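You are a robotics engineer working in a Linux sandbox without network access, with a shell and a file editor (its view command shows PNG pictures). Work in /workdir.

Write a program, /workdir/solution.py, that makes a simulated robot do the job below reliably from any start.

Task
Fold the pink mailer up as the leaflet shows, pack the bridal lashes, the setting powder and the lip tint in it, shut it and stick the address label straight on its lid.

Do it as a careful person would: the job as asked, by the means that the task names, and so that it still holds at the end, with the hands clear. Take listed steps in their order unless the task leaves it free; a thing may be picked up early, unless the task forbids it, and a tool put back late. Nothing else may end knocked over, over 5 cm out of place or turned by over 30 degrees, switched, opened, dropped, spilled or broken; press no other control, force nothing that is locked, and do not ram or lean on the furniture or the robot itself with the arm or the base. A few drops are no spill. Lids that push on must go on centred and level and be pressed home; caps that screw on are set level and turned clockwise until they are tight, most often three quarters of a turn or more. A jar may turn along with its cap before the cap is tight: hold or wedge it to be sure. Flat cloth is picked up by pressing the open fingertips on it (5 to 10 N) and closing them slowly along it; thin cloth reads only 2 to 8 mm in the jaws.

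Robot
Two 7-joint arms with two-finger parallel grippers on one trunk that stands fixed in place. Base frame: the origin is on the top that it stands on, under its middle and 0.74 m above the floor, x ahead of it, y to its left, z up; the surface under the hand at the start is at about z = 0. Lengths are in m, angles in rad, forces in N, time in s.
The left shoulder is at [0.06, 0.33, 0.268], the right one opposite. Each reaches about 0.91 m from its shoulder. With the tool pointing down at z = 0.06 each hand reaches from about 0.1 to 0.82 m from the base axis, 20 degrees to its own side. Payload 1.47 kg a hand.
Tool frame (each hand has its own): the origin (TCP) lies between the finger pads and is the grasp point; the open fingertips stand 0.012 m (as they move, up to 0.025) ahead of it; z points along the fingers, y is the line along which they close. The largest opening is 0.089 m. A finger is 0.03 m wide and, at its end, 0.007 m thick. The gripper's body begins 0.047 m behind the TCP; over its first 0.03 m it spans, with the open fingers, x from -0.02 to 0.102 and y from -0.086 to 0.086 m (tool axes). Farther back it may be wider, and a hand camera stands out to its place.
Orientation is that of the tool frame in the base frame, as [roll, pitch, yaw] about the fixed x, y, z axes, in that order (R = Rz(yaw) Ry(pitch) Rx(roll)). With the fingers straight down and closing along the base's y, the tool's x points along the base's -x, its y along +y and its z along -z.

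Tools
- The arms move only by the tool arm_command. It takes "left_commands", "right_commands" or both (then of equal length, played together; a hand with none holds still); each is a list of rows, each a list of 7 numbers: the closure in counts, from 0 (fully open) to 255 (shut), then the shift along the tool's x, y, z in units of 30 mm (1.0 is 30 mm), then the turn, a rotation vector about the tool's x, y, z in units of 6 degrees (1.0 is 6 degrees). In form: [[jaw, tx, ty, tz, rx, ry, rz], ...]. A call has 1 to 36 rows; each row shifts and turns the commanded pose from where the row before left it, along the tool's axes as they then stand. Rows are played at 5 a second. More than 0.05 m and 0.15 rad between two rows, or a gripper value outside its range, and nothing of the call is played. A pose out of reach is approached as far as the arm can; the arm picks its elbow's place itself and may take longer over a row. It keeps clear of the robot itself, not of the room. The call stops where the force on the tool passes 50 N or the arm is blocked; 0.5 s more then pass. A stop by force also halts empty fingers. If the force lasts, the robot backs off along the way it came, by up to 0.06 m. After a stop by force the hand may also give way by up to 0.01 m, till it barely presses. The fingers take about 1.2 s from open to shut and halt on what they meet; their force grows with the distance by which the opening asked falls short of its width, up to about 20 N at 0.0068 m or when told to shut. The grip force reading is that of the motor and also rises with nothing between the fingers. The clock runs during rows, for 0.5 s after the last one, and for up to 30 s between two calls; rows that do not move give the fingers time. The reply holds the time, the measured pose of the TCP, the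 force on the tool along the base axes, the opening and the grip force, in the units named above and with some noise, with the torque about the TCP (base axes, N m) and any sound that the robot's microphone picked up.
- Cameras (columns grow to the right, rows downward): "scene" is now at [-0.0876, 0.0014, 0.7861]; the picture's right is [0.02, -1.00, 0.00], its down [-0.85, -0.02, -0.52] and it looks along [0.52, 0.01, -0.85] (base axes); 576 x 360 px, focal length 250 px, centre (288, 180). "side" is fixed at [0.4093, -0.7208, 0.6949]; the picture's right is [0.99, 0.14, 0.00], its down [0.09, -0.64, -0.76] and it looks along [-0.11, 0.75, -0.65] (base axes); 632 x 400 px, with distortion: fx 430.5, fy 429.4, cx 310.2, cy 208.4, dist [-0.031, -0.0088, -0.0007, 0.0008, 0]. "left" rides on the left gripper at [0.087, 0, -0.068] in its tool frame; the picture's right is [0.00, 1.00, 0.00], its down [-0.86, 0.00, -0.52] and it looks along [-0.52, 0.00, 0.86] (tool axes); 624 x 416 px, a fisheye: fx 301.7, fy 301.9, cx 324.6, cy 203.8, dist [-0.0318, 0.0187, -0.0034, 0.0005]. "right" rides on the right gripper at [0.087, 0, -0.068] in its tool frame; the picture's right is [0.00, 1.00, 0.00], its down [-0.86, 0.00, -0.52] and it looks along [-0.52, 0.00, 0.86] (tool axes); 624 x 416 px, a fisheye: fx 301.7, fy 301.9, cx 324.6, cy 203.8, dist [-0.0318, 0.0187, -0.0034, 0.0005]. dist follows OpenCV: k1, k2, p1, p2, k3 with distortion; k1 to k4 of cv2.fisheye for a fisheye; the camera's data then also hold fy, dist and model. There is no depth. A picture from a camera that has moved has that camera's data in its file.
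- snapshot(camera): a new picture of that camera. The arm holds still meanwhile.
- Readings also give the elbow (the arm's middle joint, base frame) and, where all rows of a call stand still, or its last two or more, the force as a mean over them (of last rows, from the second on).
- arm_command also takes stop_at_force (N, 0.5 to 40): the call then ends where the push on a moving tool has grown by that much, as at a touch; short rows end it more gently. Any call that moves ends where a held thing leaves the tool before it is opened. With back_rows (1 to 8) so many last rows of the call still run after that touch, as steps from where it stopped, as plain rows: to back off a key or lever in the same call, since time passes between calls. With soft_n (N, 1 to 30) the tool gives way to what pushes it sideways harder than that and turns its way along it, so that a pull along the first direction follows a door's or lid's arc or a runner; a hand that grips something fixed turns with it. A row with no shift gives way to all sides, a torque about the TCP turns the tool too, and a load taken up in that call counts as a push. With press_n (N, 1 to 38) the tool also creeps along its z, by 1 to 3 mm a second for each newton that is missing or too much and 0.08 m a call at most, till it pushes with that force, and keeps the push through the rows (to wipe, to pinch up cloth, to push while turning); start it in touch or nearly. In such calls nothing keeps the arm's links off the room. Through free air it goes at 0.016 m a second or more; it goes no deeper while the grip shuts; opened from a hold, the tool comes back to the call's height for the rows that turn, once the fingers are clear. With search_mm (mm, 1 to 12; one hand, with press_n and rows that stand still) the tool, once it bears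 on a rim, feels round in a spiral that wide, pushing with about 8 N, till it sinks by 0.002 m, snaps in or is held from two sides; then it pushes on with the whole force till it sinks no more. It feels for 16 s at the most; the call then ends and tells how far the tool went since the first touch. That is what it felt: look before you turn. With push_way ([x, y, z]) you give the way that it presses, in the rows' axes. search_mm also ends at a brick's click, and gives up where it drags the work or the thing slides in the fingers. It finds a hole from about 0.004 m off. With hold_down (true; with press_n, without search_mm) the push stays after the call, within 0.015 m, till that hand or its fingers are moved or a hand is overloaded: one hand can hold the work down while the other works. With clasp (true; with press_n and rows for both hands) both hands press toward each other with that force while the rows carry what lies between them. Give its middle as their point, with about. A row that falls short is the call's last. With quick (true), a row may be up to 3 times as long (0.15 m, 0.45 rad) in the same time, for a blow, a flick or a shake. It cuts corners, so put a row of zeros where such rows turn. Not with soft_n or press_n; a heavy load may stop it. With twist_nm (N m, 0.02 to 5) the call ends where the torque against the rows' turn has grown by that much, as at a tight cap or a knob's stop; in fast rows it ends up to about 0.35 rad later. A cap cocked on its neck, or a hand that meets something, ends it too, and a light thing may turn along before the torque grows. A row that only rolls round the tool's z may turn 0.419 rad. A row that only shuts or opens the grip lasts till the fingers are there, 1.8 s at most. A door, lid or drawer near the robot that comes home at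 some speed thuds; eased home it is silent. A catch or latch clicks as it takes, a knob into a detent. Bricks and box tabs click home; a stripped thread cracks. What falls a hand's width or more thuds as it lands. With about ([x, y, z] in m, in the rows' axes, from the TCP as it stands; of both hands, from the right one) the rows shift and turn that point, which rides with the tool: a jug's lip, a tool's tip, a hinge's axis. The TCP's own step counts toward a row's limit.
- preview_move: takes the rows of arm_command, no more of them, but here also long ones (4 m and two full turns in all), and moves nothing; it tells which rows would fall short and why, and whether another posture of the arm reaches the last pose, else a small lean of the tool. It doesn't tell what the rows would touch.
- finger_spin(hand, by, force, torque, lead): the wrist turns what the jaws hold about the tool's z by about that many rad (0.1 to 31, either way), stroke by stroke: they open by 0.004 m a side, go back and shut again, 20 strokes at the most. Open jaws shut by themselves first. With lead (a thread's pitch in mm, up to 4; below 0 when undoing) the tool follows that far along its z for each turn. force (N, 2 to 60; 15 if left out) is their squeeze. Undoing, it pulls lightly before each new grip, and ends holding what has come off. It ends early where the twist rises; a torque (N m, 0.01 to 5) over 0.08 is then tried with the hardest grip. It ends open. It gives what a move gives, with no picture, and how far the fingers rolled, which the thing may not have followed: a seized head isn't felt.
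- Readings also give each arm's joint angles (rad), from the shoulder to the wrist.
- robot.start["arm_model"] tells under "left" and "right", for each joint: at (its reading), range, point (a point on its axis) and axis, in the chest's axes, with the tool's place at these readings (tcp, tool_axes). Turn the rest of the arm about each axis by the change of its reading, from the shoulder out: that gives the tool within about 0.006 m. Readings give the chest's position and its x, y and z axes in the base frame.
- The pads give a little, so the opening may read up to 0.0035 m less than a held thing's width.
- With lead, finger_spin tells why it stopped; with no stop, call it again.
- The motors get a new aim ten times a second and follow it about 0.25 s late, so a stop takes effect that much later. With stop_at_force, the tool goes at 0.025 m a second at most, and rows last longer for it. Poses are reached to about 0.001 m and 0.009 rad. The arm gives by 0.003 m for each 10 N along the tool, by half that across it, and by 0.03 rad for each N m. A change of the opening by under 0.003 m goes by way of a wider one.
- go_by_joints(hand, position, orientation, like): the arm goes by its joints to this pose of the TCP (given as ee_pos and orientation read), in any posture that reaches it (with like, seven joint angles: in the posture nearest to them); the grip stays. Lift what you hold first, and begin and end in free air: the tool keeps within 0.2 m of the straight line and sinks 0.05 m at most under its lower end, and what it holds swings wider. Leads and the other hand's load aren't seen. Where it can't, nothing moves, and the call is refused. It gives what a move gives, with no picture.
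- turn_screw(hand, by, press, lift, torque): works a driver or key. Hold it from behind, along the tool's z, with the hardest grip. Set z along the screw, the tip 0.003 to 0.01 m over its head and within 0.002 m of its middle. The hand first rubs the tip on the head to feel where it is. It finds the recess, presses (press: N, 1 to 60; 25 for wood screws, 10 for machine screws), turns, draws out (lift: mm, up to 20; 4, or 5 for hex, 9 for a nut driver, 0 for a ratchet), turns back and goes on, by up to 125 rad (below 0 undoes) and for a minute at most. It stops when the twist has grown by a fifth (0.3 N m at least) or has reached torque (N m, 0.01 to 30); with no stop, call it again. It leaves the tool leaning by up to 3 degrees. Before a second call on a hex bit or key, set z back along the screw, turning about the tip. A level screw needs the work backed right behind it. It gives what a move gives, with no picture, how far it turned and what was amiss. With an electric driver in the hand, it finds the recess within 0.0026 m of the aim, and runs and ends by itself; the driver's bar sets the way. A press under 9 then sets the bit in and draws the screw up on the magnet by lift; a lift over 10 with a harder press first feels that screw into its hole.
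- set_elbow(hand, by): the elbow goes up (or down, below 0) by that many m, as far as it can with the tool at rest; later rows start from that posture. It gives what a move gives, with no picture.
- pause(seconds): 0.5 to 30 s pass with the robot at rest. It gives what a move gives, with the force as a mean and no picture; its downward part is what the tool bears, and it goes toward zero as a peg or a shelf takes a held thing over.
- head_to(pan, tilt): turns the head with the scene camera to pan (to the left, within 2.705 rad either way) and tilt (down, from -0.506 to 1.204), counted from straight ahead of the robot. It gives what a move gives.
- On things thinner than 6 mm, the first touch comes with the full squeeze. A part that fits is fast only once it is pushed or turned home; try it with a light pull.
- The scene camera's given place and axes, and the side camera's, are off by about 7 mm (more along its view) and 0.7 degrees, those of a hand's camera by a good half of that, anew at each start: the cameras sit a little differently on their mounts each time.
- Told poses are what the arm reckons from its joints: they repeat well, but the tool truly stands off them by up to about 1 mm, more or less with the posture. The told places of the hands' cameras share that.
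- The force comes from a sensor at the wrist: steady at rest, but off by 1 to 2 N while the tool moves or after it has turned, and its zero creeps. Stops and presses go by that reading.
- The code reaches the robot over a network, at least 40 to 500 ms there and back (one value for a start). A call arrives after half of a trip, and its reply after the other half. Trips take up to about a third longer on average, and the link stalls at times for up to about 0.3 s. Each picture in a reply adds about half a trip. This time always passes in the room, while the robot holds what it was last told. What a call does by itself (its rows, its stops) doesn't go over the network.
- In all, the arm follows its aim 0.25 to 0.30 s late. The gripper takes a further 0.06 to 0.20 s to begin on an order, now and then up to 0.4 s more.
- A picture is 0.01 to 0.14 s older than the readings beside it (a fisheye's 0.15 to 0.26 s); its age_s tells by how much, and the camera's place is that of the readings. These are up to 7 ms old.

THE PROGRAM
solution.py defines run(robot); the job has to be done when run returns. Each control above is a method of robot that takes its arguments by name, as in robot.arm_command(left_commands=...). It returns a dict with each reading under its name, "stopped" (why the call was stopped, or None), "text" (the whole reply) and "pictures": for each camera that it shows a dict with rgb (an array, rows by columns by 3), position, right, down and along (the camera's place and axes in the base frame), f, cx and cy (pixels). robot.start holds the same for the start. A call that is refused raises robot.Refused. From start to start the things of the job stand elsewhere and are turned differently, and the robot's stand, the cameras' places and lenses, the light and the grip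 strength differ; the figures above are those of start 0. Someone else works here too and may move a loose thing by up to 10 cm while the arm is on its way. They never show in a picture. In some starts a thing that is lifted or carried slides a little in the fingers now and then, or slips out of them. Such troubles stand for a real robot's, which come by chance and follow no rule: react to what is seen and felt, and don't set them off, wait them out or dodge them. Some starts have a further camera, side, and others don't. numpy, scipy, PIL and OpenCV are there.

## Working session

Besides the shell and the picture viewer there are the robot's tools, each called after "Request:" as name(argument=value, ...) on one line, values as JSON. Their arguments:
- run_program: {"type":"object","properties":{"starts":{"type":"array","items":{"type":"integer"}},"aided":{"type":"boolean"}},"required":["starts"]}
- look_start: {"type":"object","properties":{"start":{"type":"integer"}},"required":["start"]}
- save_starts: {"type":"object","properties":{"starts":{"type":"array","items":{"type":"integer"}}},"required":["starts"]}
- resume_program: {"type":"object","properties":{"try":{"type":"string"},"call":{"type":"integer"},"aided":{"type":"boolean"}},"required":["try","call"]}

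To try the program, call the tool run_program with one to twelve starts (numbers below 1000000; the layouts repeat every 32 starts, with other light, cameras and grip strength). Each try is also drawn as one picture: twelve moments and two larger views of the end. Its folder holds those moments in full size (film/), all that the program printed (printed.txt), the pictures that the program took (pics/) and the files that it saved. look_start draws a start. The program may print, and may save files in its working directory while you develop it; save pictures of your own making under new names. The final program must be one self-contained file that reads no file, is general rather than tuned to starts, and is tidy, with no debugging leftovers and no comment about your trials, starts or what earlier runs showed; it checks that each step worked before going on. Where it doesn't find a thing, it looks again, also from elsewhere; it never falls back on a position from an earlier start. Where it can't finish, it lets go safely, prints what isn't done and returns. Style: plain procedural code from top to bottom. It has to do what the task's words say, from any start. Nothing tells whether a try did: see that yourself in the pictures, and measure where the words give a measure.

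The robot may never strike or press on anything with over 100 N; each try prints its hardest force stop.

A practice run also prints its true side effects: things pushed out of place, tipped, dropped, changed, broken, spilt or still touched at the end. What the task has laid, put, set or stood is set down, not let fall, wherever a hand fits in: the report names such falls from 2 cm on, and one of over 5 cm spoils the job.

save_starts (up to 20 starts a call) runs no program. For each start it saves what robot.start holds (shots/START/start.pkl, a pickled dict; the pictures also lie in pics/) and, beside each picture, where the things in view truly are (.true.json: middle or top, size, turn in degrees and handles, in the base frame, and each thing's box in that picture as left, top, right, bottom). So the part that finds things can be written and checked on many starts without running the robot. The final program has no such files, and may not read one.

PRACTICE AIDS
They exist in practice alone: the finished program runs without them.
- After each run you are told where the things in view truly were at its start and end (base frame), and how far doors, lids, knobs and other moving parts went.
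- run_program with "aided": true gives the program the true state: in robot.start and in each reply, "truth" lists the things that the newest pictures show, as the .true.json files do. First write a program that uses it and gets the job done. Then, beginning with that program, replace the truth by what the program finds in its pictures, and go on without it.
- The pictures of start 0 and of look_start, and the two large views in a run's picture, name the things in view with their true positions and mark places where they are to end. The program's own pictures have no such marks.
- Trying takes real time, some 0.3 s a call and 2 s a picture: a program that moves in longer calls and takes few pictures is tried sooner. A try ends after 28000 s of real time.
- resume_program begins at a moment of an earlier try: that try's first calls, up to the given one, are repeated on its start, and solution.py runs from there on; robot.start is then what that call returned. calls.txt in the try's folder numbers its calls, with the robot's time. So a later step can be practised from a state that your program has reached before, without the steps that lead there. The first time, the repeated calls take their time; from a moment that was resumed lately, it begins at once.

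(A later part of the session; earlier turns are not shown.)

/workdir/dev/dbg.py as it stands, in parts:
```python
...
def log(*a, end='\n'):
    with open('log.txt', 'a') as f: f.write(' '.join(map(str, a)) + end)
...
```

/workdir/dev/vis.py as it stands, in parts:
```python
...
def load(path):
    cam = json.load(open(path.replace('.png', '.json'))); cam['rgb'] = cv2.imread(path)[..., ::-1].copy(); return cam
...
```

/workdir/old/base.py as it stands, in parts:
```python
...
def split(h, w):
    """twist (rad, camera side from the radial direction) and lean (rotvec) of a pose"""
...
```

```bash
cd /workdir && cat dev/dbg.py dev/mk.py tmp/l.sh tmp/j.py tmp/p.py tmp/ed.py tmp/dd.sh
```

```text
import sys, pickle, traceback, time, zlib, base64
np.set_printoptions(suppress=True, precision=1, linewidth=170)
T = {}; FRESH = set(); STATES = []; LOG = []; RESUME = None; STOP = None; SPY = ()
def log(*a, end='\n'):
    with open('log.txt', 'a') as f: f.write(' '.join(map(str, a)) + end)
def fm(v, d=1): return ','.join(f'{round(float(x), d) + 0:g}' for x in v)
def short(n): return ''.join(w[0] for w in n.split())
def where_from(k=4):
    f = sys._getframe(1); names = []
    while f:
        if f.f_code.co_name not in ('play', 'move', 'expect', 'call', 'nudge', 'attempt', 'run'): names.append(f'{f.f_code.co_name}:{f.f_lineno}')
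        f = f.f_back
    return ' '.join(names[:k])
def take(r):
    for t in r.get('truth') or []:
        n = t['name'].replace('pink mailer ', ''); T[n] = t; FRESH.add(n)
class Proxy:
    def __init__(s, r): s.r = r; s.start = r.start; s.Refused = r.Refused
    def __getattr__(s, n):
        def call(**k):
            try: r = getattr(s.r, n)(**k)
            except s.Refused as e: log('  REFUSED', n, e, where_from()); raise
            if n != 'snapshot': FRESH.clear()
            take(r)
            odd = [l for l in r.get('text', '').split('\n') if any(w in l for w in ('out of reach', 'limit', 'blocked', 'heard', 'stopped in')) and 'stop_at_force' not in k]
            if odd: log(f"   ! t{r.get('time_s', 0):.0f}", ' | '.join(odd).replace('; the commanded pose is now the measured one', '')[:200], where_from(2))
            return r
        return call
def snap(*cams):
    for c in cams:
        if c in CAMS: S['robot'].snapshot(camera=c)
def tip(h, spot=TIP):
    p, R = pose(h); return to_mailer(p + R @ np.array(spot, float))
NAMES = {'front wall': 'front', 'back wall': 'back', 'lid': 'lid', 'tuck flap': 'tuck',
         **{f'{w} {a}': (b, s) for w, s in (('left', -1), ('right', 1)) for a, b in (('front ear', 'front ear'), ('back ear', 'back ear'), ('outer wall', 'outer'), ('wall top', 'top'), ('inner wall', 'inner'), ('lid wing', 'wing'))}}
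def state():
    s = ' '.join(f"{short(n)}={T[n]['now']:.0f}/{M[k]:.0f}" for n, k in NAMES.items() if n in FRESH and (abs(T[n]['now'] - M[k]) > 3.5 or isinstance(k, str) and abs(M[k]) > 3))
    if 'pink mailer' in FRESH:
        m = T['pink mailer']; s += f" d={fm(to_mailer(1000 * np.array(m['centre']))[:2])},{wrap(m['yaw'] - M['yaw']):.1f}" + (f" tilt={m['tilt']}" if m['tilt'] else '')
    return s
def check(tag='', hands=HANDS):
    log(f"  {tag} t{S['reply']['time_s']:.0f}", *[f"{h[0].upper()}({fm(tip(h), 0)})F({fm(force(h) @ mailer_axes(), 0)})o{opening(h):.1f}" for h in hands], state())
_locate, _expect, _attempt, _play, _run, _find, _bare, _plan, _survey = locate, expect, attempt, play, run, find, bareness, plan, survey
def bareness(v):
    S['bare'] = _bare(v); return S['bare']
def locate(*c):
    t = time.process_time(); before = dict(M)
    try: _locate(*c)
    finally:
        log(f"  loc t{S['reply']['time_s']:.0f} ({fm([M['x'], M['y'], M['yaw']], 0)})", state(), f"b{100 * S['bare']:.1f} {time.process_time() - t:.0f}s")
        LOG.append(dict(kind='loc', t=S['reply']['time_s'], before=before, after=dict(M), creases=c, truth={n: T[n] for n in FRESH}))
def find(views, name, top, near=None):
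    r = _find(views, name, top, near)
    log('  find', name[:6], r and (fm([*r[0][:2], r[1]], 0), name in T and fm([*(r[0] - 1000 * np.array(T[name]['centre']))[:2], wrap(r[1] - T[name]['yaw'], 90), T[name]['tilt']])))
    return r
_line = label_line
def label_line(*a):
    r = _line(*a); t = T.get(LABEL)
    log('  line', fm(r), t and (fm([*to_mailer(1000 * np.array(t['centre'])), wrap(t['yaw'] - M['yaw'], 180), t['tilt']]), t['foot_top_z']), state()); return r
def expect(c, trouble):
    if not c: log('  FAIL', trouble, where_from(2)); snap('scene', 'side'); check('at fail')
    _expect(c, trouble)
def attempt(aim, *a):
    if STOP and aim.startswith(STOP): snap('scene', 'side'); check('stop'); raise KeyboardInterrupt
    log(f"# {aim} t{S['reply']['time_s']:.1f}")
    STATES.append((aim, S['reply']['time_s'], zlib.compress(pickle.dumps(({k: (np.float16(np.minimum(v, 90)) if k == 'room' else v) for k, v in S.items() if k not in ('robot', 'reply', 'reviewed')}, dict(M))))))
    return _attempt(aim, *a)
SLOW = ()
def play(ways, step=45.0, **options):
    if not options and where_from(1).split(':')[0] in SLOW and len(ways) == 1 and len(*ways.values()) > 1:
        (h, way), = ways.items()
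        for w in way:
            if not _play({h: [w]}, step): return False
            snap('side' if 'side' in CAMS else 'scene', partner(h)); check(where_from(1), (h,))
        return True
    before = {h: (S['aim'][h], list(S['reply'][h + '_joint angles'])) for h in ways}
    ok = _play(ways, step, **options); at_ = where_from()
    for h, way in ways.items():
        LOG.append(dict(kind='play', hand=h, q0=before[h][1], q1=list(S['reply'][h + '_joint angles']), ok=ok, t=S['reply']['time_s'], F=force(h), at=at_, tip=tip(h), opening=opening(h),
                        path=[before[h][0]] + way))
    if any(n + ':' in at_ for n in SPY): snap('side' if 'side' in CAMS else 'scene'); check(at_.split()[0])
    return ok
def survey():
    if not RESUME: return _survey()
    s, m = pickle.loads(zlib.decompress(base64.b64decode(RESUME[1]))); S.update(s); S['room'] = S['room'].astype(float); M.update(m)
def plan():
    if RESUME: yaw, M['yaw'] = M['yaw'], (90 if np.isfinite(S['edge']) else -90)
    steps = _plan()
    if RESUME: M['yaw'] = yaw
    while RESUME and not steps[0][0].startswith(RESUME[0]): steps.pop(0)
    return steps
def run(robot):
    global CAMS
    take(robot.start); CAMS = list(robot.start['pictures']) if not RESUME else RESUME[2]
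    robot = Proxy(robot)
    if 'left_ee_pos' not in robot.start: robot.start = robot.pause(seconds=0.5)
    try: _run(robot)
    except KeyboardInterrupt: pass
    except Exception: log(traceback.format_exc()); raise
    finally: pickle.dump((LOG, STATES), open('log.pkl', 'wb'))
# usage: mk.py [final] [from=RUN_startS:aim] [stop=aim] [spy=f1,f2] [extra=file]
import sys,pickle,base64,glob,os,py_compile
os.chdir('/workdir'); o=dict((a.split('=',1)+[1])[:2] for a in sys.argv[1:])
s=''.join(open(f'dev/{f}.py').read() for f in ('core','see','room','fold','shut','main'))
if 'final' not in o:
    s=s.replace("    if margin[spans] > min(","    log('  room', where_from(3).split()[-1], fm(start, 0), fm([margin[spans]], 0), '->', fm(places[tuple(cells[0])], 0), fm([margin[tuple(cells[0])], cost[tuple(cells[0])]], 0))\n    if margin[spans] > min(")
    s+=open('dev/dbg.py').read()
    if 'stop' in o: s+=f"STOP = {o['stop']!r}\n"
    if 'spy' in o: s+=f"SPY = {o['spy'].split(',')!r}\n"
    if 'slow' in o: s+=f"SLOW = {o['slow'].split(',')!r}\n"
    if 'extra' in o: s+=open(o['extra']).read()
    if 'from' in o:
        run,aim=o['from'].split(':'); st=[x for x in pickle.load(open(f'runs/{run}/log.pkl','rb'))[1] if x[0].startswith(aim)][0]
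        calls=[l.split() for l in open(f'runs/{run}/calls.txt') if l[0].isdigit()]
        print('resume',run,'call',[c[0] for c in calls if float(c[1])<=st[1]+0.06 and c[3]!='snapshot'][-1],st[:2],[' '.join(c) for c in calls if abs(float(c[1])-st[1])<1.5])
        cams=['scene','left','right']+['side']*bool(glob.glob(f"runs/*_{run.split('_')[1]}/pics/*side.png"))
        s+=f"RESUME = ({st[0]!r}, {base64.b64encode(st[2])!r}, {cams!r})\n"
open('solution.py','w').write(s); py_compile.compile('solution.py',doraise=True)
#!/bin/bash
# l.sh RUN [n]: troubles of each start of a run
for d in /workdir/runs/$1_start*; do echo "=== ${d##*/}"; awk '/^#/{h=$0;next} /!.*click|left the tool/{next} /!|FAIL|at fail|REFUSED|Error/{if(h)print h;h="";print}' $d/log.txt | sed 's/, approached as far as the arm can: row [0-9]*//; s/ (the readings are from after the stop)//; s/<module>:74//; s/the force on the tool passed its limit at/force/' | cut -c1-200 | head -${2:-8}; grep "^label\|^The mailer" $d/printed.txt; done
import sys,pickle,numpy as np
L=pickle.load(open(f'runs/{sys.argv[1]}/log.pkl','rb')); L=L[0] if isinstance(L,tuple) else L
a,b=map(float,sys.argv[2:4])
f=lambda v,d=0:','.join(f'{round(float(x),d)+0:g}' for x in v)
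for e in L:
    if a<=e['t']<=b and 'hand' in e: print(f"{e['t']:.0f}",e['hand'][0],' '.join(str(e['at']).split('<mod')[0].split()[:2]),'' if e['ok'] else 'STOP','tip',f(e.get('tip',[]),1),'F',f(e['F']),'q',f(np.degrees(e['q1'])),'o%.1f'%e.get('opening',0))
# p.py cols scale RUN:t0-t1:cams[:x0,y0,x1,y1] ...   montage of a run's pictures by time -> tmp/o.png
import sys,glob,os,cv2,numpy as np
def pics(run):
    ts=[float(l.split()[1]) for l in open(f'/workdir/runs/{run}/calls.txt') if l[0].isdigit() and 'snapshot' in l]
    fs=sorted((f for f in glob.glob(f'/workdir/runs/{run}/pics/*.png') if not os.path.basename(f).startswith('000_')),key=lambda f:int(os.path.basename(f).split('_')[0]))
    return list(zip(ts[-len(fs):],fs))
if __name__=='__main__':
    if os.path.exists('/workdir/tmp/o.png'): os.remove('/workdir/tmp/o.png')
    cols,sc=int(sys.argv[1]),float(sys.argv[2]); ims=[]
    for a in sys.argv[3:]:
        run,span,cams,*crop=a.split(':'); t0,t1=map(float,span.split('-'))
        for t,f in pics(run):
            cam=f.split('_')[-1][:-4]
            if t0<=t<=t1 and cam in cams:
                im=cv2.imread(f)
                if crop: x0,y0,x1,y1=map(int,crop[0].split(',')); im=im[y0:y1,x0:x1]
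                im=cv2.resize(im,None,fx=sc,fy=sc,interpolation=cv2.INTER_CUBIC if sc>1 else cv2.INTER_AREA)
                cv2.putText(im,f"{run.split('start')[1]} {t:.0f}s {os.path.basename(f)[:-4]}",(4,14),0,0.45,(0,255,255),1); ims.append(im)
    H=max(i.shape[0] for i in ims);W=max(i.shape[1] for i in ims); cols=min(cols,len(ims))
    M=np.zeros(((len(ims)+cols-1)//cols*H,cols*W,3),np.uint8)
    for k,i in enumerate(ims): M[k//cols*H:k//cols*H+i.shape[0],k%cols*W:k%cols*W+i.shape[1]]=i
    cv2.imwrite('/workdir/tmp/o.png',M); print(len(ims),M.shape)
def ed(f,*pairs):
    p=f'/workdir/dev/{f}.py'; s=open(p).read()
    for a,b in zip(pairs[::2],pairs[1::2]):
        assert s.count(a)==1,(f,s.count(a),a)
        s=s.replace(a,b)
    open(p,'w').write(s)
def fn(f,name,text):
    import re
    p=f'/workdir/dev/{f}.py'; s=open(p).read()
    a=s.index(f'\ndef {name}(')+1; m=re.search(r'\n\n\n(?=\S)',s[a:]); b=a+m.start()+1 if m else len(s)
    open(p,'w').write(s[:a]+text.strip('\n')+'\n'+s[b:] if text else s[:a-2]+s[b:])
#!/bin/bash
# dd.sh LAYOUTS: dry runs, two at a time
cd /workdir; export OMP_NUM_THREADS=1 OPENBLAS_NUM_THREADS=1
printf '%s\n' "$@" | xargs -P2 -I{} sh -c 'python3 dev/dry.py {} > tmp/dry_{}.txt 2>&1'
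for l in "$@"; do grep -v "cpu" tmp/dry_$l.txt | cut -c1-${W:-520}; done
```

View /workdir/runs/091_start2/film.png

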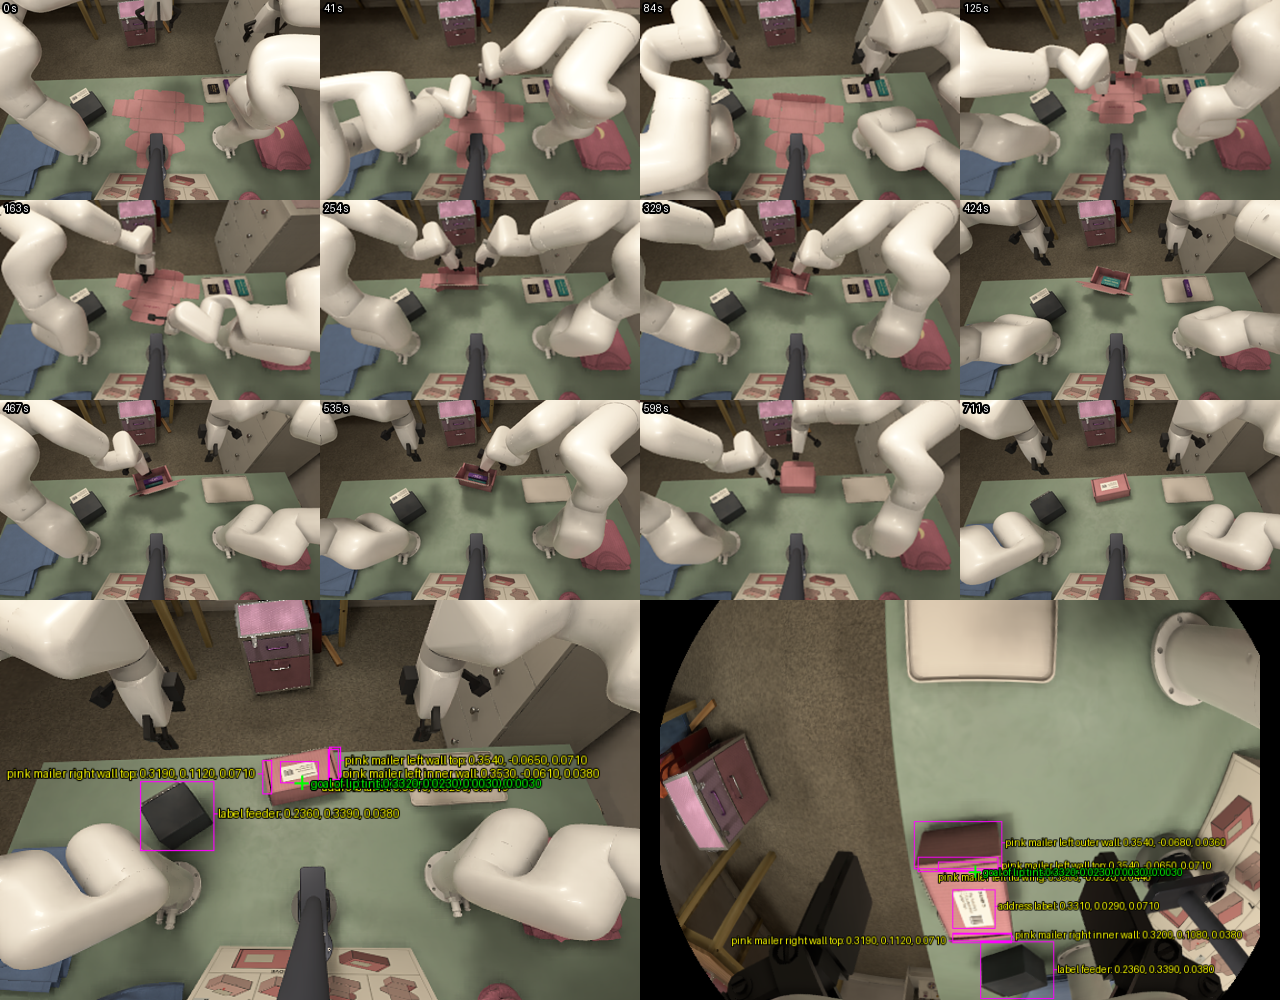

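```bash
cd /workdir && cut -c1-230 runs/091_start6/log.txt | head -40; cat dev/dry.py dev/arm.py
```

```text
# find the things t0.0
  find addres ('74,-188,277', '0.6,1.2,1.6,0')
  find bridal ('201,424,95', '3.5,-0.8,0.3,0')
  find lip ti ('276,433,95', '2.2,0.9,0.2,0')
  find settin ('353,438,96', '0.8,-1.4,0.5,0')
# crease the back wall t23.4
  loc t28 (114,135,-86)  d=0.2,-1.4,0.2 b0.3 0s
  loc t92 (112,130,-85)  d=0.3,-1.3,-0.3 b0.3 0s
  room lift_lid:837 112,130,-85 -33 -> 202,70,-60 12,22
  loc t104 (202,73,-60) tf=76/76 d=2.2,-1.7,-0.3 b0.6 0s
  room lift_lid:847 202,73,-60 -37 -> 242,53,-85 13,12
  loc t150 (242,53,-85) bw=43/45 tf=31/31 d=0,-2.3,-0.1 b0.6 0s
  loc t156 (241,54,-85)  d=0.5,-1.4,-0.1 b0.3 1s
# raise the front wall t155.6
  loc t224 (242,53,-86)  d=0.1,-0.8,-0.1 b0.3 0s
# raise the back wall t223.5
  room push_back:907 242,53,-86 -5 -> 222,63,-71 9,7
  loc t237 (223,66,-70) fw=89/90 bw=46/47 d=2.3,-1.6,-0.6 tilt=1 b0.5 0s
   ! t239 left hand out of reach, approached as far as the arm can: row 2 (row 2: the arm would meet the robot's body; short by 0.003 m and 0.052 rad) push_back:909 <module>:74
  FAIL a hand was stopped on its way push_back:909 <module>:74
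  at fail t239 L(-53,-59,38)F(2,2,0)o2.7 R(263,-44,236)F(-1,-2,2)o88.8 fw=80/90 bw=45/47 d=2.3,-1.6,-0.6 tilt=1
   ! t240 left hand out of reach, approached as far as the arm can: row 1 (row 1: the arm would meet the robot's body; short by 0.003 m and 0.052 rad) withdraw:1302 <module>:74
  loc t246 (222,63,-71) tf=6/-10 d=0.2,0.3,-0.3 b0.6 0s
  room push_back:907 222,63,-71 9 -> 222,63,-71 9,0
   ! t258 left hand out of reach, approached as far as the arm can: row 3 (row 3: the arm would meet the robot's body; short by 0.007 m and 0.105 rad) push_back:909 <module>:74
  FAIL a hand was stopped on its way push_back:909 <module>:74
  at fail t258 L(-55,-57,39)F(2,2,0)o2.7 R(261,-40,236)F(-1,-2,2)o88.8 fw=80/90 bw=45/45 d=-1.6,1,0.7 tilt=1
   ! t259 left hand out of reach, approached as far as the arm can: row 1 (row 1: the arm would meet the robot's body; short by 0.005 m and 0.07 rad) withdraw:1302 <module>:74
  loc t264 (222,64,-70) tf=6/-10 d=-0.5,0.4,0.2 b0.6 0s
  room push_back:907 222,64,-70 8 -> 222,64,-70 8,0
   ! t275 left hand out of reach, approached as far as the arm can: row 2 (row 2: the arm would meet the robot's body; short by 0.003 m and 0.052 rad) push_back:909 <module>:74
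  FAIL a hand was stopped on its way push_back:909 <module>:74
  at fail t275 L(-55,-57,38)F(1,2,1)o2.7 R(262,-43,236)F(-1,-2,2)o88.8 fw=81/90 bw=45/44 d=-1.8,-0.2,0.2
   ! t276 left hand out of reach, approached as far as the arm can: row 1 (row 1: the arm would meet the robot's body; short by 0.003 m and 0.052 rad) withdraw:1302 <module>:74
# clear the hands t281.1
import sys, numpy as np
sys.path.insert(0, '/workdir/dev')
from arm import *
BOXES = [((-16, -13, -18), (16, 13, 25)), ((-16, -49, -47), (16, 49, -30)), ((-32, -50, -100), (32, 50, -47)), ((-56, -22, -118), (0, 22, -80)),
         ((70, -20, -96), (108, 20, -64)), ((-38, -38, -285), (38, 38, -100))]
PTS = np.vstack([np.stack(np.meshgrid(*[np.linspace(a, b, max(2, int((b - a) / 25) + 1)) for a, b in zip(*bx)]), -1).reshape(-1, 3) for bx in BOXES])
def gap(pose, P):
    L = (P - pose[0]) @ pose[1]
    return min(np.linalg.norm(np.maximum(np.maximum(np.array(a) - L, L - np.array(b)), 0), axis=1).min() for a, b in BOXES)
POST = np.array([(75, y, z) for y in (-25, 0, 25) for z in (100, 122)] + [(52 * np.cos(a), 52 * np.sin(a), z) for a in np.linspace(-2, 2, 9) for z in (20, 60)]
                + [(45 - 0.15 * (z - 120), y, z) for y in (-18, 18) for z in range(120, 700, 30)])
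def ik(hand, pose):
    p, R = pose; w = p - 247 * R[:, 2] - fk(hand, np.zeros(7))[2][1]
    q = np.array([np.arctan2(w[1], w[0]) * (-1 if hand == 'left' else 1), 0, 0, 2.3, 0, 0.85, 0]); start = fk(hand, q)[:2]
    ax = np.cross(start[1][:, 2], R[:, 2]); ang = np.arctan2(np.linalg.norm(ax), start[1][:, 2] @ R[:, 2])
    R1 = Rot.from_rotvec(ax / (np.linalg.norm(ax) + 1e-9) * ang).as_matrix() @ start[1]
    for a, b in ((start, (p, R1)), ((p, R1), pose), (pose, pose)):
        v = Rot.from_matrix(b[1] @ a[1].T).as_rotvec()
        for k in np.linspace(0, 1, 41)[1:]:
            pp, RR, J = jac(hand, q); J[:, 2] = 0
            e = np.r_[(a[0] + (b[0] - a[0]) * k - pp) / 1000, Rot.from_matrix(Rot.from_rotvec(v * k).as_matrix() @ a[1] @ RR.T).as_rotvec()]
            q = q + J.T @ np.linalg.solve(J @ J.T + 1e-5 * np.eye(6), e)
    q[6] = (q[6] + np.pi) % (2 * np.pi) - np.pi
    return q
class Fake:
    width = 0.007
    class Refused(Exception): pass
    def __init__(s, start=0, verbose=False, obstacles=None):
        d = pickle.load(open(f'/workdir/shots/{start}/start.pkl', 'rb'))
        s.q = {h: np.array(d[h + '_joint angles']) for h in ('left', 'right')}
        s.aim = {h: fk(h, s.q[h])[:2] for h in s.q}; s.aim = {h: (p, Rot.from_matrix(R).as_matrix()) for h, (p, R) in s.aim.items()}
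        s.jaw = {h: 0 for h in s.q}; s.t = 0; s.bad = []; s.verbose = verbose; s.obstacles = obstacles or {}
        s.start = dict(d, **s.reply())
    def reply(s, stopped=None):
        r = dict(time_s=s.t, stopped=stopped, text='click')
        for h, (p, R) in s.aim.items():
            r.update({h + '_ee_pos': p / 1000, h + '_orientation': Rot.from_matrix(R).as_euler('xyz'), h + '_force': np.zeros(3), h + '_joint angles': s.q[h],
                      h + '_opening': max(s.width, 0.0888 * (1 - s.jaw[h] / 255)), h + '_grasp_force': 0})
        return r
    def pause(s, seconds): s.t += seconds; return s.reply()
    def head_to(s, **k): return s.reply()
    def snapshot(s, camera): return dict(pictures={camera: None})
    def set_elbow(s, hand, by): s.q[hand] = ik(hand, s.aim[hand]); return s.reply()
    def go_by_joints(s, hand, position, orientation, like=None):
        s.aim[hand] = (1000 * np.array(position), Rot.from_euler('xyz', orientation).as_matrix()); return s.set_elbow(hand, 0)
    def arm_command(s, left_commands=None, right_commands=None, stop_at_force=None, **o):
        cmd = {h: c for h, c in (('left', left_commands), ('right', right_commands)) if c}; Q = {h: [] for h in cmd}; stopped = None; near = {}
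        for k in range(len(list(cmd.values())[0])):
            s.t += 0.2
            for h, c in cmd.items():
                p, R = s.aim[h]; r = np.array(c[k]); s.jaw[h] = r[0]
                new = (p + R @ r[1:4] * 30, R @ Rot.from_rotvec(np.radians(6 * r[4:])).as_matrix())
                s.q[h] = follow(h, s.q[h], [s.aim[h], new], 3)[-1]; s.aim[h] = new; Q[h].append(s.q[h])
                if stop_at_force and (new[0] + new[1][:, 2] * 24)[2] < 0: stopped = 'force'
                other = s.aim['left' if h == 'right' else 'right']
                for n, P in dict(hand=PTS @ other[1].T + other[0], post=POST, **s.obstacles).items(): near[n] = min(near.get(n, 999), gap(new, P))
            if stopped: break
        s.t += 0.7
        f = sys._getframe(1)
        while f.f_code.co_name in ('play', 'move', 'travel', 'nudge', 'hold', 'let_up', 'slide'): f = f.f_back
        for h in cmd:
            q = np.degrees(Q[h]); w = []
            for n, v, bad in (('j3', abs(q[:, 2]).max(), 150), ('j4', q[:, 3].max(), 178), ('j5', abs(q[:, 4]).max(), 170), ('j7', abs(q[:, 6]).max(), 195),
                              ('jump', abs(np.diff(q, axis=0)).max() if len(q) > 1 else 0, 55)):
                if v > bad: w.append(f'{n}={v:.0f}')
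            w += [f'{n}:{v:.0f}' for n, v in near.items() if v < (0 if n == 'hand' and f.f_code.co_name == 'push_back' else 3)]
            if q[:, 3].max() > 200 or abs(q[:, 4]).max() > 200: s.q[h] = ik(h, s.aim[h])
            if s.verbose is None: s.bad += [f'{h[0]}.{f.f_code.co_name[:6]}{f.f_lineno}:' + ','.join(w)] * bool(w)
            elif w or s.verbose: print(h[0], f'{f.f_code.co_name}:{f.f_lineno}', q[-1].round().astype(int), *w)
        return s.reply(stopped)

import cv2, glob, zlib, time, os
from vis import load, truth
IMS = []
def program():
    G = {}
    for f in ('core', 'see', 'room', 'fold', 'shut', 'main'):
        s = open(f'/workdir/dev/{f}.py').read()
        s = s.replace("    if margin[spans] > min(", "    if told(locals()) or margin[spans] > min(")
        s = s.replace("    return np.minimum.reduce([spare_reach(hand, wrists), turning", "    S['parts'] = [spare_reach(hand, wrists), turning, 13 - 45 * elbow_swing, room]; return np.minimum.reduce([spare_reach(hand, wrists), turning")
        exec(compile(s, f, 'exec'), G)
    return G
TR = pickle.load(open('/workdir/tmp/TR.pkl', 'rb'))
def surveyed(G, layout):
    T, S, MM = TR[layout], G['S'], G['M']; m = T['pink mailer']; MM['x'], MM['y'], MM['yaw'] = 1000 * m['centre'][0], 1000 * m['centre'][1], m['yaw']
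    for n, top in G['TOP'].items(): S['things'][n] = (np.r_[1000 * np.array(T[n]['centre'][:2]), top], T[n]['yaw'])
    free = np.ones((161, 161), np.float32); px = lambda P: np.int32(np.round((np.array(P)[:, :2] - (-500, -800)) / 10))
    for n, t in T.items():
        if 'corners' in t: cv2.fillPoly(free, [px(1000 * np.array(t['corners']))], 0)
        elif 'size' in t and 'mailer' not in n and n not in G['SIZE'] and 'tray' not in n:
            sx, sy = 500 * np.array(t['size'][:2]); sy2 = sy + 300 * ('leaf' in n)
            cv2.fillPoly(free, [px(1000 * np.array(t['centre']) + np.array([(sx, sy2, 0), (-sx, sy2, 0), (-sx, -sy, 0), (sx, -sy, 0)]) @ G['turn']('z', t['yaw']).T)], 0)
    if layout == 16: free[79:121, 93:] = 0
    if m['yaw'] > 0: free[:, (500 + (395 if layout in (20, 24) else 435 if layout in (2, 4, 13, 14, 25, 27, 28) else 485)) // 10 + 1:] = 0
    G.update(from_above=lambda *a: 2 * free, silhouette=lambda *a: np.zeros(1)); G['map_room']([{'green': np.zeros(1, bool)}])
def dry(layout, verbose=None, upto=99):
    G = program(); S, MM = G['S'], G['M']; robot = Fake(layout, verbose); rooms = []
    def told(L):
        c = tuple(L['cells'][0]); f = sys._getframe(2); f = f.f_back if f.f_code.co_name == 'make_room' else f; stay = L['margin'][L['spans']] > min(L['margin'][c] - 3, 6)
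        rooms.append(f"{f.f_code.co_name[:6]}[" + (f"{L['margin'][L['spans']]:.0f}" if stay else '%d,%d,%d:%d' % (*L['places'][c], L['margin'][c]) + ' c%d' % L['cost'][c] * int(L['cost'][c] > 70)) + ']'); G['last'] = L
        k = L['spans'] if stay else c; P = L['places'][k]; why = {'card': min(G['card_margin'](b, P) for b in [{}, *L['bends']])}
        for h, ws in L['needs'].items():
            for n, w in enumerate(ws + [L['grips'][h]] if h in L['grips'] else ws):
                G['hand_margin'](h, w, P); why.update({f'{h[0]}{n}{t}': v for t, v in zip(('reach', 'tw', 'j7', 'room'), S['parts'])})
        if L['margin'][k] < 5: rooms[-1] += '{' + ' '.join(f'{n}{why[n]:.0f}' for n in sorted(why, key=why.get)[:3]) + '}'
        im = np.uint8(np.stack([(S['room'][..., k] < 0) * 200 + 40 for k in (0, 5, 11)], -1))[110:40:-1, 140:20:-1]; im = cv2.resize(im, None, fx=3, fy=3, interpolation=0)
        px = lambda P: np.int32(np.stack([(605 - P[..., 1]) * .3, (605 - P[..., 0]) * .3], -1)); place = L['places'][L['spans'] if stay else c]
        for o in G['folded'](MM).values(): cv2.polylines(im, [px(G['placed'](o[1], place))], True, (180, 130, 255))
        for side, ws in L['needs'].items():
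            for w in ws:
                b = px(G['placed'](G['to_mailer'](G['balls'](w)), place)); cv2.polylines(im, [b[[0, 7, 3, 5]]], False, (0, 255, 255 * (side == 'left')))
        if S['edge'] < 600: im[int((605 - S['edge']) * .3)] = 128
        cv2.putText(im, f'{layout} ' + rooms[-1], (2, 205), 0, 0.4, (0, 0, 255)); IMS.append(im)
    def locate(*c):
        robot.width = 0.007
        if 'tuck' in c and MM['tuck'] > 50 and MM['back'] > 80: MM['lid'] = -39
    def find(views, name, top, near=None):
        robot.width = G['SIZE'][name][1] / 1000 if near is not None else 0.007
        return None if S['labeller'] else S['things'][name] if near is not None else (G['to_base']((0, 0, top)), 0)
    expect = G['expect']; G['expect'] = lambda c, t: expect(c or 'lid slipped' in t, t)
    plan = G['plan']; surveyed(G, layout)
    G.update(told=told, locate=locate, find=find, look=lambda *c: [None], survey=lambda: None, label_line=lambda hand, h: G['travel']({hand: G['on_label'](G['LEFTWARD'][hand], 35, 160, 88)}) or (4, 0), shows=lambda *a: True, hold=lambda *a, **k: None, check_grip=lambda: None, plan=lambda: plan()[:upto],
             print=lambda *a: None if a[0][:5] in ('label', 'The m') else print(*a))
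    G['run'](robot)
    print(layout, f'edge {S["edge"]:.0f} t{robot.t:.0f}', *rooms, '\n    ', *robot.bad)
    return G
if __name__ == '__main__':
    for layout in sys.argv[1:]: t = time.time(); dry(int(layout)); print('    cpu', round(time.time() - t))
    while len(IMS) % 4: IMS.append(IMS[0] * 0)
    if IMS: cv2.imwrite('/workdir/tmp/o.png', np.vstack([np.hstack(IMS[k:k + 4]) for k in range(0, len(IMS), 4)][-4:]))
import pickle, numpy as np
from scipy.spatial.transform import Rotation as Rot
M = pickle.load(open('/workdir/shots/0/start.pkl', 'rb'))['arm_model']
def rot(a, t):
    K = np.array([[0, -a[2], a[1]], [a[2], 0, -a[0]], [-a[1], a[0], 0]]); return np.eye(3) + np.sin(t) * K + (1 - np.cos(t)) * K @ K
def fk(hand, q):
    m = M[hand]; R = np.eye(3); t = np.array([0, 0, 268.]); pts = []; axs = []
    for k in range(7):
        a = np.array(m['axis'][k]); a /= np.linalg.norm(a); p = 1000 * np.array(m['point'][k])
        pts.append(R @ p + t); axs.append(R @ a)
        r = rot(a, q[k] - m['at'][k]); t = t + R @ (p - r @ p); R = R @ r
    return R @ (1000 * np.array(m['tcp'])) + t, R @ np.array(m['tool_axes']).T, np.array(pts), np.array(axs)
def jac(hand, q):
    p, R, pts, axs = fk(hand, q)
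    return p, R, np.vstack([np.cross(axs, p - pts).T / 1000, axs.T])
def follow(hand, q, path, sub=6):
    q = np.array(q, float); out = []
    for a, b in zip(path, path[1:]):
        w = Rot.from_matrix(b[1] @ a[1].T).as_rotvec()
        for k in range(1, sub + 1):
            gp, gR = a[0] + (b[0] - a[0]) * k / sub, Rot.from_rotvec(w * k / sub).as_matrix() @ a[1]
            p, R, J = jac(hand, q)
            e = np.r_[(gp - p) / 1000, Rot.from_matrix(gR @ R.T).as_rotvec()]
            q = q + J.T @ np.linalg.solve(J @ J.T + 1e-5 * np.eye(6), e)
        out.append(q)
    return out
```

View /workdir/runs/091_start6/film.png

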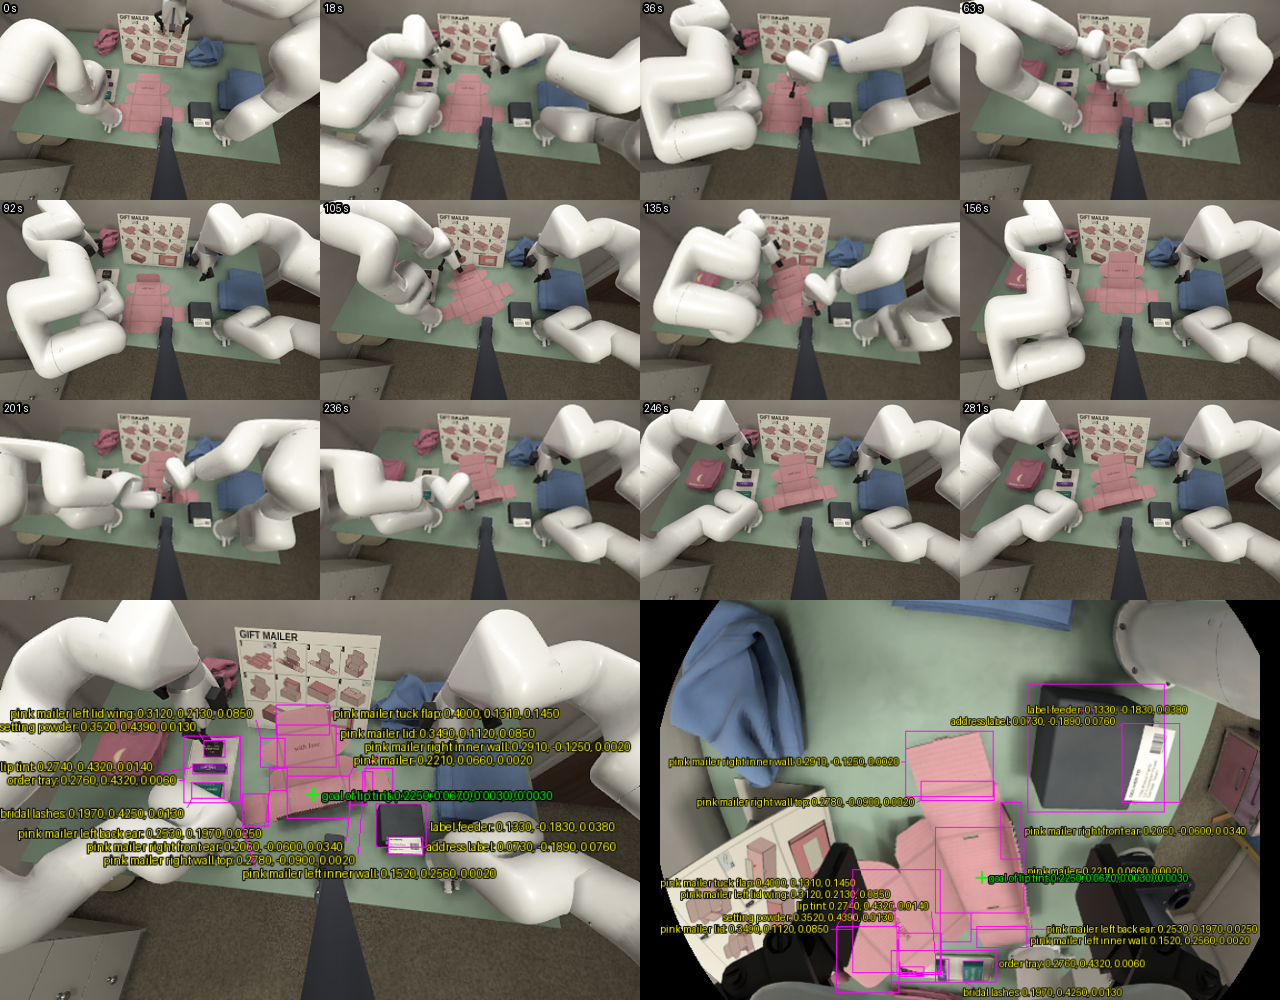

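```bash
cd /workdir && grep -h "robot's body" runs/*/log.txt | cut -c1-210 | awk '{print}' | head -20; cat > tmp/b.py <<'E'
import sys,pickle,glob,numpy as np
sys.path.insert(0,'dev'); from arm import *
np.set_printoptions(suppress=True,precision=0,linewidth=200)
for r in ('091_start6','091_start9','091_start19'):
    L=pickle.load(open(f'runs/{r}/log.pkl','rb'))[0]
    for e in L:
        if e['kind']=='play' and not e['ok'] and 'push_back' in e['at'].split()[0]:
            p,R,pts,ax=fk(e['hand'],e['q1']); print(r,e['hand'],np.degrees(e['q1']),'tcp',p,'z',100*R[:,2],'x',100*R[:,0],*pts[3:]); break
E
python3 tmp/b.py
```

```text
   ! t138 right hand out of reach, approached as far as the arm can: row 18 (row 18: the arm would meet the robot's body; short by 0.008 m and 0.017 rad) push_back:864 <module>:74
   ! t143 right hand out of reach, approached as far as the arm can: row 2 (row 2: the arm would meet the robot's body; short by 0.021 m and 0.0 rad) withdraw:1216 <module>:74
   ! t149 right hand out of reach, approached as far as the arm can: row 2 (row 2: the arm would meet the robot's body; short by 0.006 m and 0.122 rad) travel:245 park:527
   ! t150 right hand out of reach, approached as far as the arm can: row 2 (row 2: the arm would meet the robot's body; short by 0.006 m and 0.122 rad) travel:245 park:527
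   ! t151 right hand out of reach, approached as far as the arm can: row 2 (row 2: the arm would meet the robot's body; short by 0.025 m and 0.0 rad) withdraw:1216 <module>:74
   ! t152 right hand out of reach, approached as far as the arm can: row 2 (row 2: the arm would meet the robot's body; short by 0.006 m and 0.122 rad) travel:245 park:527
   ! t154 right hand out of reach, approached as far as the arm can: row 2 (row 2: the arm would meet the robot's body; short by 0.006 m and 0.122 rad) travel:245 park:527
   ! t155 right hand out of reach, approached as far as the arm can: row 2 (row 2: the arm would meet the robot's body; short by 0.025 m and 0.0 rad) withdraw:1216 <module>:74
   ! t156 right hand out of reach, approached as far as the arm can: row 2 (row 2: the arm would meet the robot's body; short by 0.006 m and 0.122 rad) travel:245 park:527
   ! t165 right hand out of reach, approached as far as the arm can: row 17 (row 17: the arm would meet the robot's body; short by 0.001 m and 0.07 rad) push_back:864 <module>:74
   ! t169 right hand out of reach, approached as far as the arm can: row 2 (row 2: the arm would meet the robot's body; short by 0.017 m and 0.0 rad) withdraw:1216 <module>:74
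   ! t174 right hand out of reach, approached as far as the arm can: row 2 (row 2: the arm would meet the robot's body; short by 0.005 m and 0.122 rad) travel:245 park:527
   ! t176 right hand out of reach, approached as far as the arm can: row 2 (row 2: the arm would meet the robot's body; short by 0.005 m and 0.122 rad) travel:245 park:527
   ! t177 right hand out of reach, approached as far as the arm can: row 2 (row 2: the arm would meet the robot's body; short by 0.023 m and 0.0 rad) withdraw:1216 <module>:74
   ! t178 right hand out of reach, approached as far as the arm can: row 2 (row 2: the arm would meet the robot's body; short by 0.005 m and 0.122 rad) travel:245 park:527
   ! t179 right hand out of reach, approached as far as the arm can: row 2 (row 2: the arm would meet the robot's body; short by 0.005 m and 0.122 rad) travel:245 park:527
   ! t181 right hand out of reach, approached as far as the arm can: row 2 (row 2: the arm would meet the robot's body; short by 0.025 m and 0.0 rad) withdraw:1216 <module>:74
   ! t182 right hand out of reach, approached as far as the arm can: row 2 (row 2: the arm would meet the robot's body; short by 0.005 m and 0.122 rad) travel:245 park:527
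   ! t48 right hand out of reach, approached as far as the arm can: row 9 (row 9: the arm would meet the robot's body; short by 0.008 m and 0.052 rad) travel:271 take_label:1242
   ! t51 right hand out of reach, approached as far as the arm can: row 1 (row 1: the arm would meet the robot's body; short by 0.007 m and 0.052 rad) withdraw:1300 <module>:74
091_start6 left [ 50. -33.  37. 176.  19.  29. 175.] tcp [145.  96.  63.] z [ 18.  -4. -98.] x [-31.  94.  -9.] [-44. 403. 537.] [ 72. 174. 297.] [ 72. 174. 297.] [119. 102. 210.]
091_start9 right [ 41. -30.  44. 174.  15.  25. 174.] tcp [167. -88.  62.] z [ 24.   2. -97.] x [-27. -96.  -9.] [ -49. -376.  541.] [  79. -164.  293.] [  79. -164.  293.] [131. -91. 207.]
091_start19 left [ 56. -35.  28. 180.  13.  28. 170.] tcp [149. 108.  63.] z [ 18.  -5. -98.] x [-18.  98.  -9.] [-34. 426. 534.] [ 78. 192. 296.] [ 78. 192. 296.] [122. 116. 210.]
```

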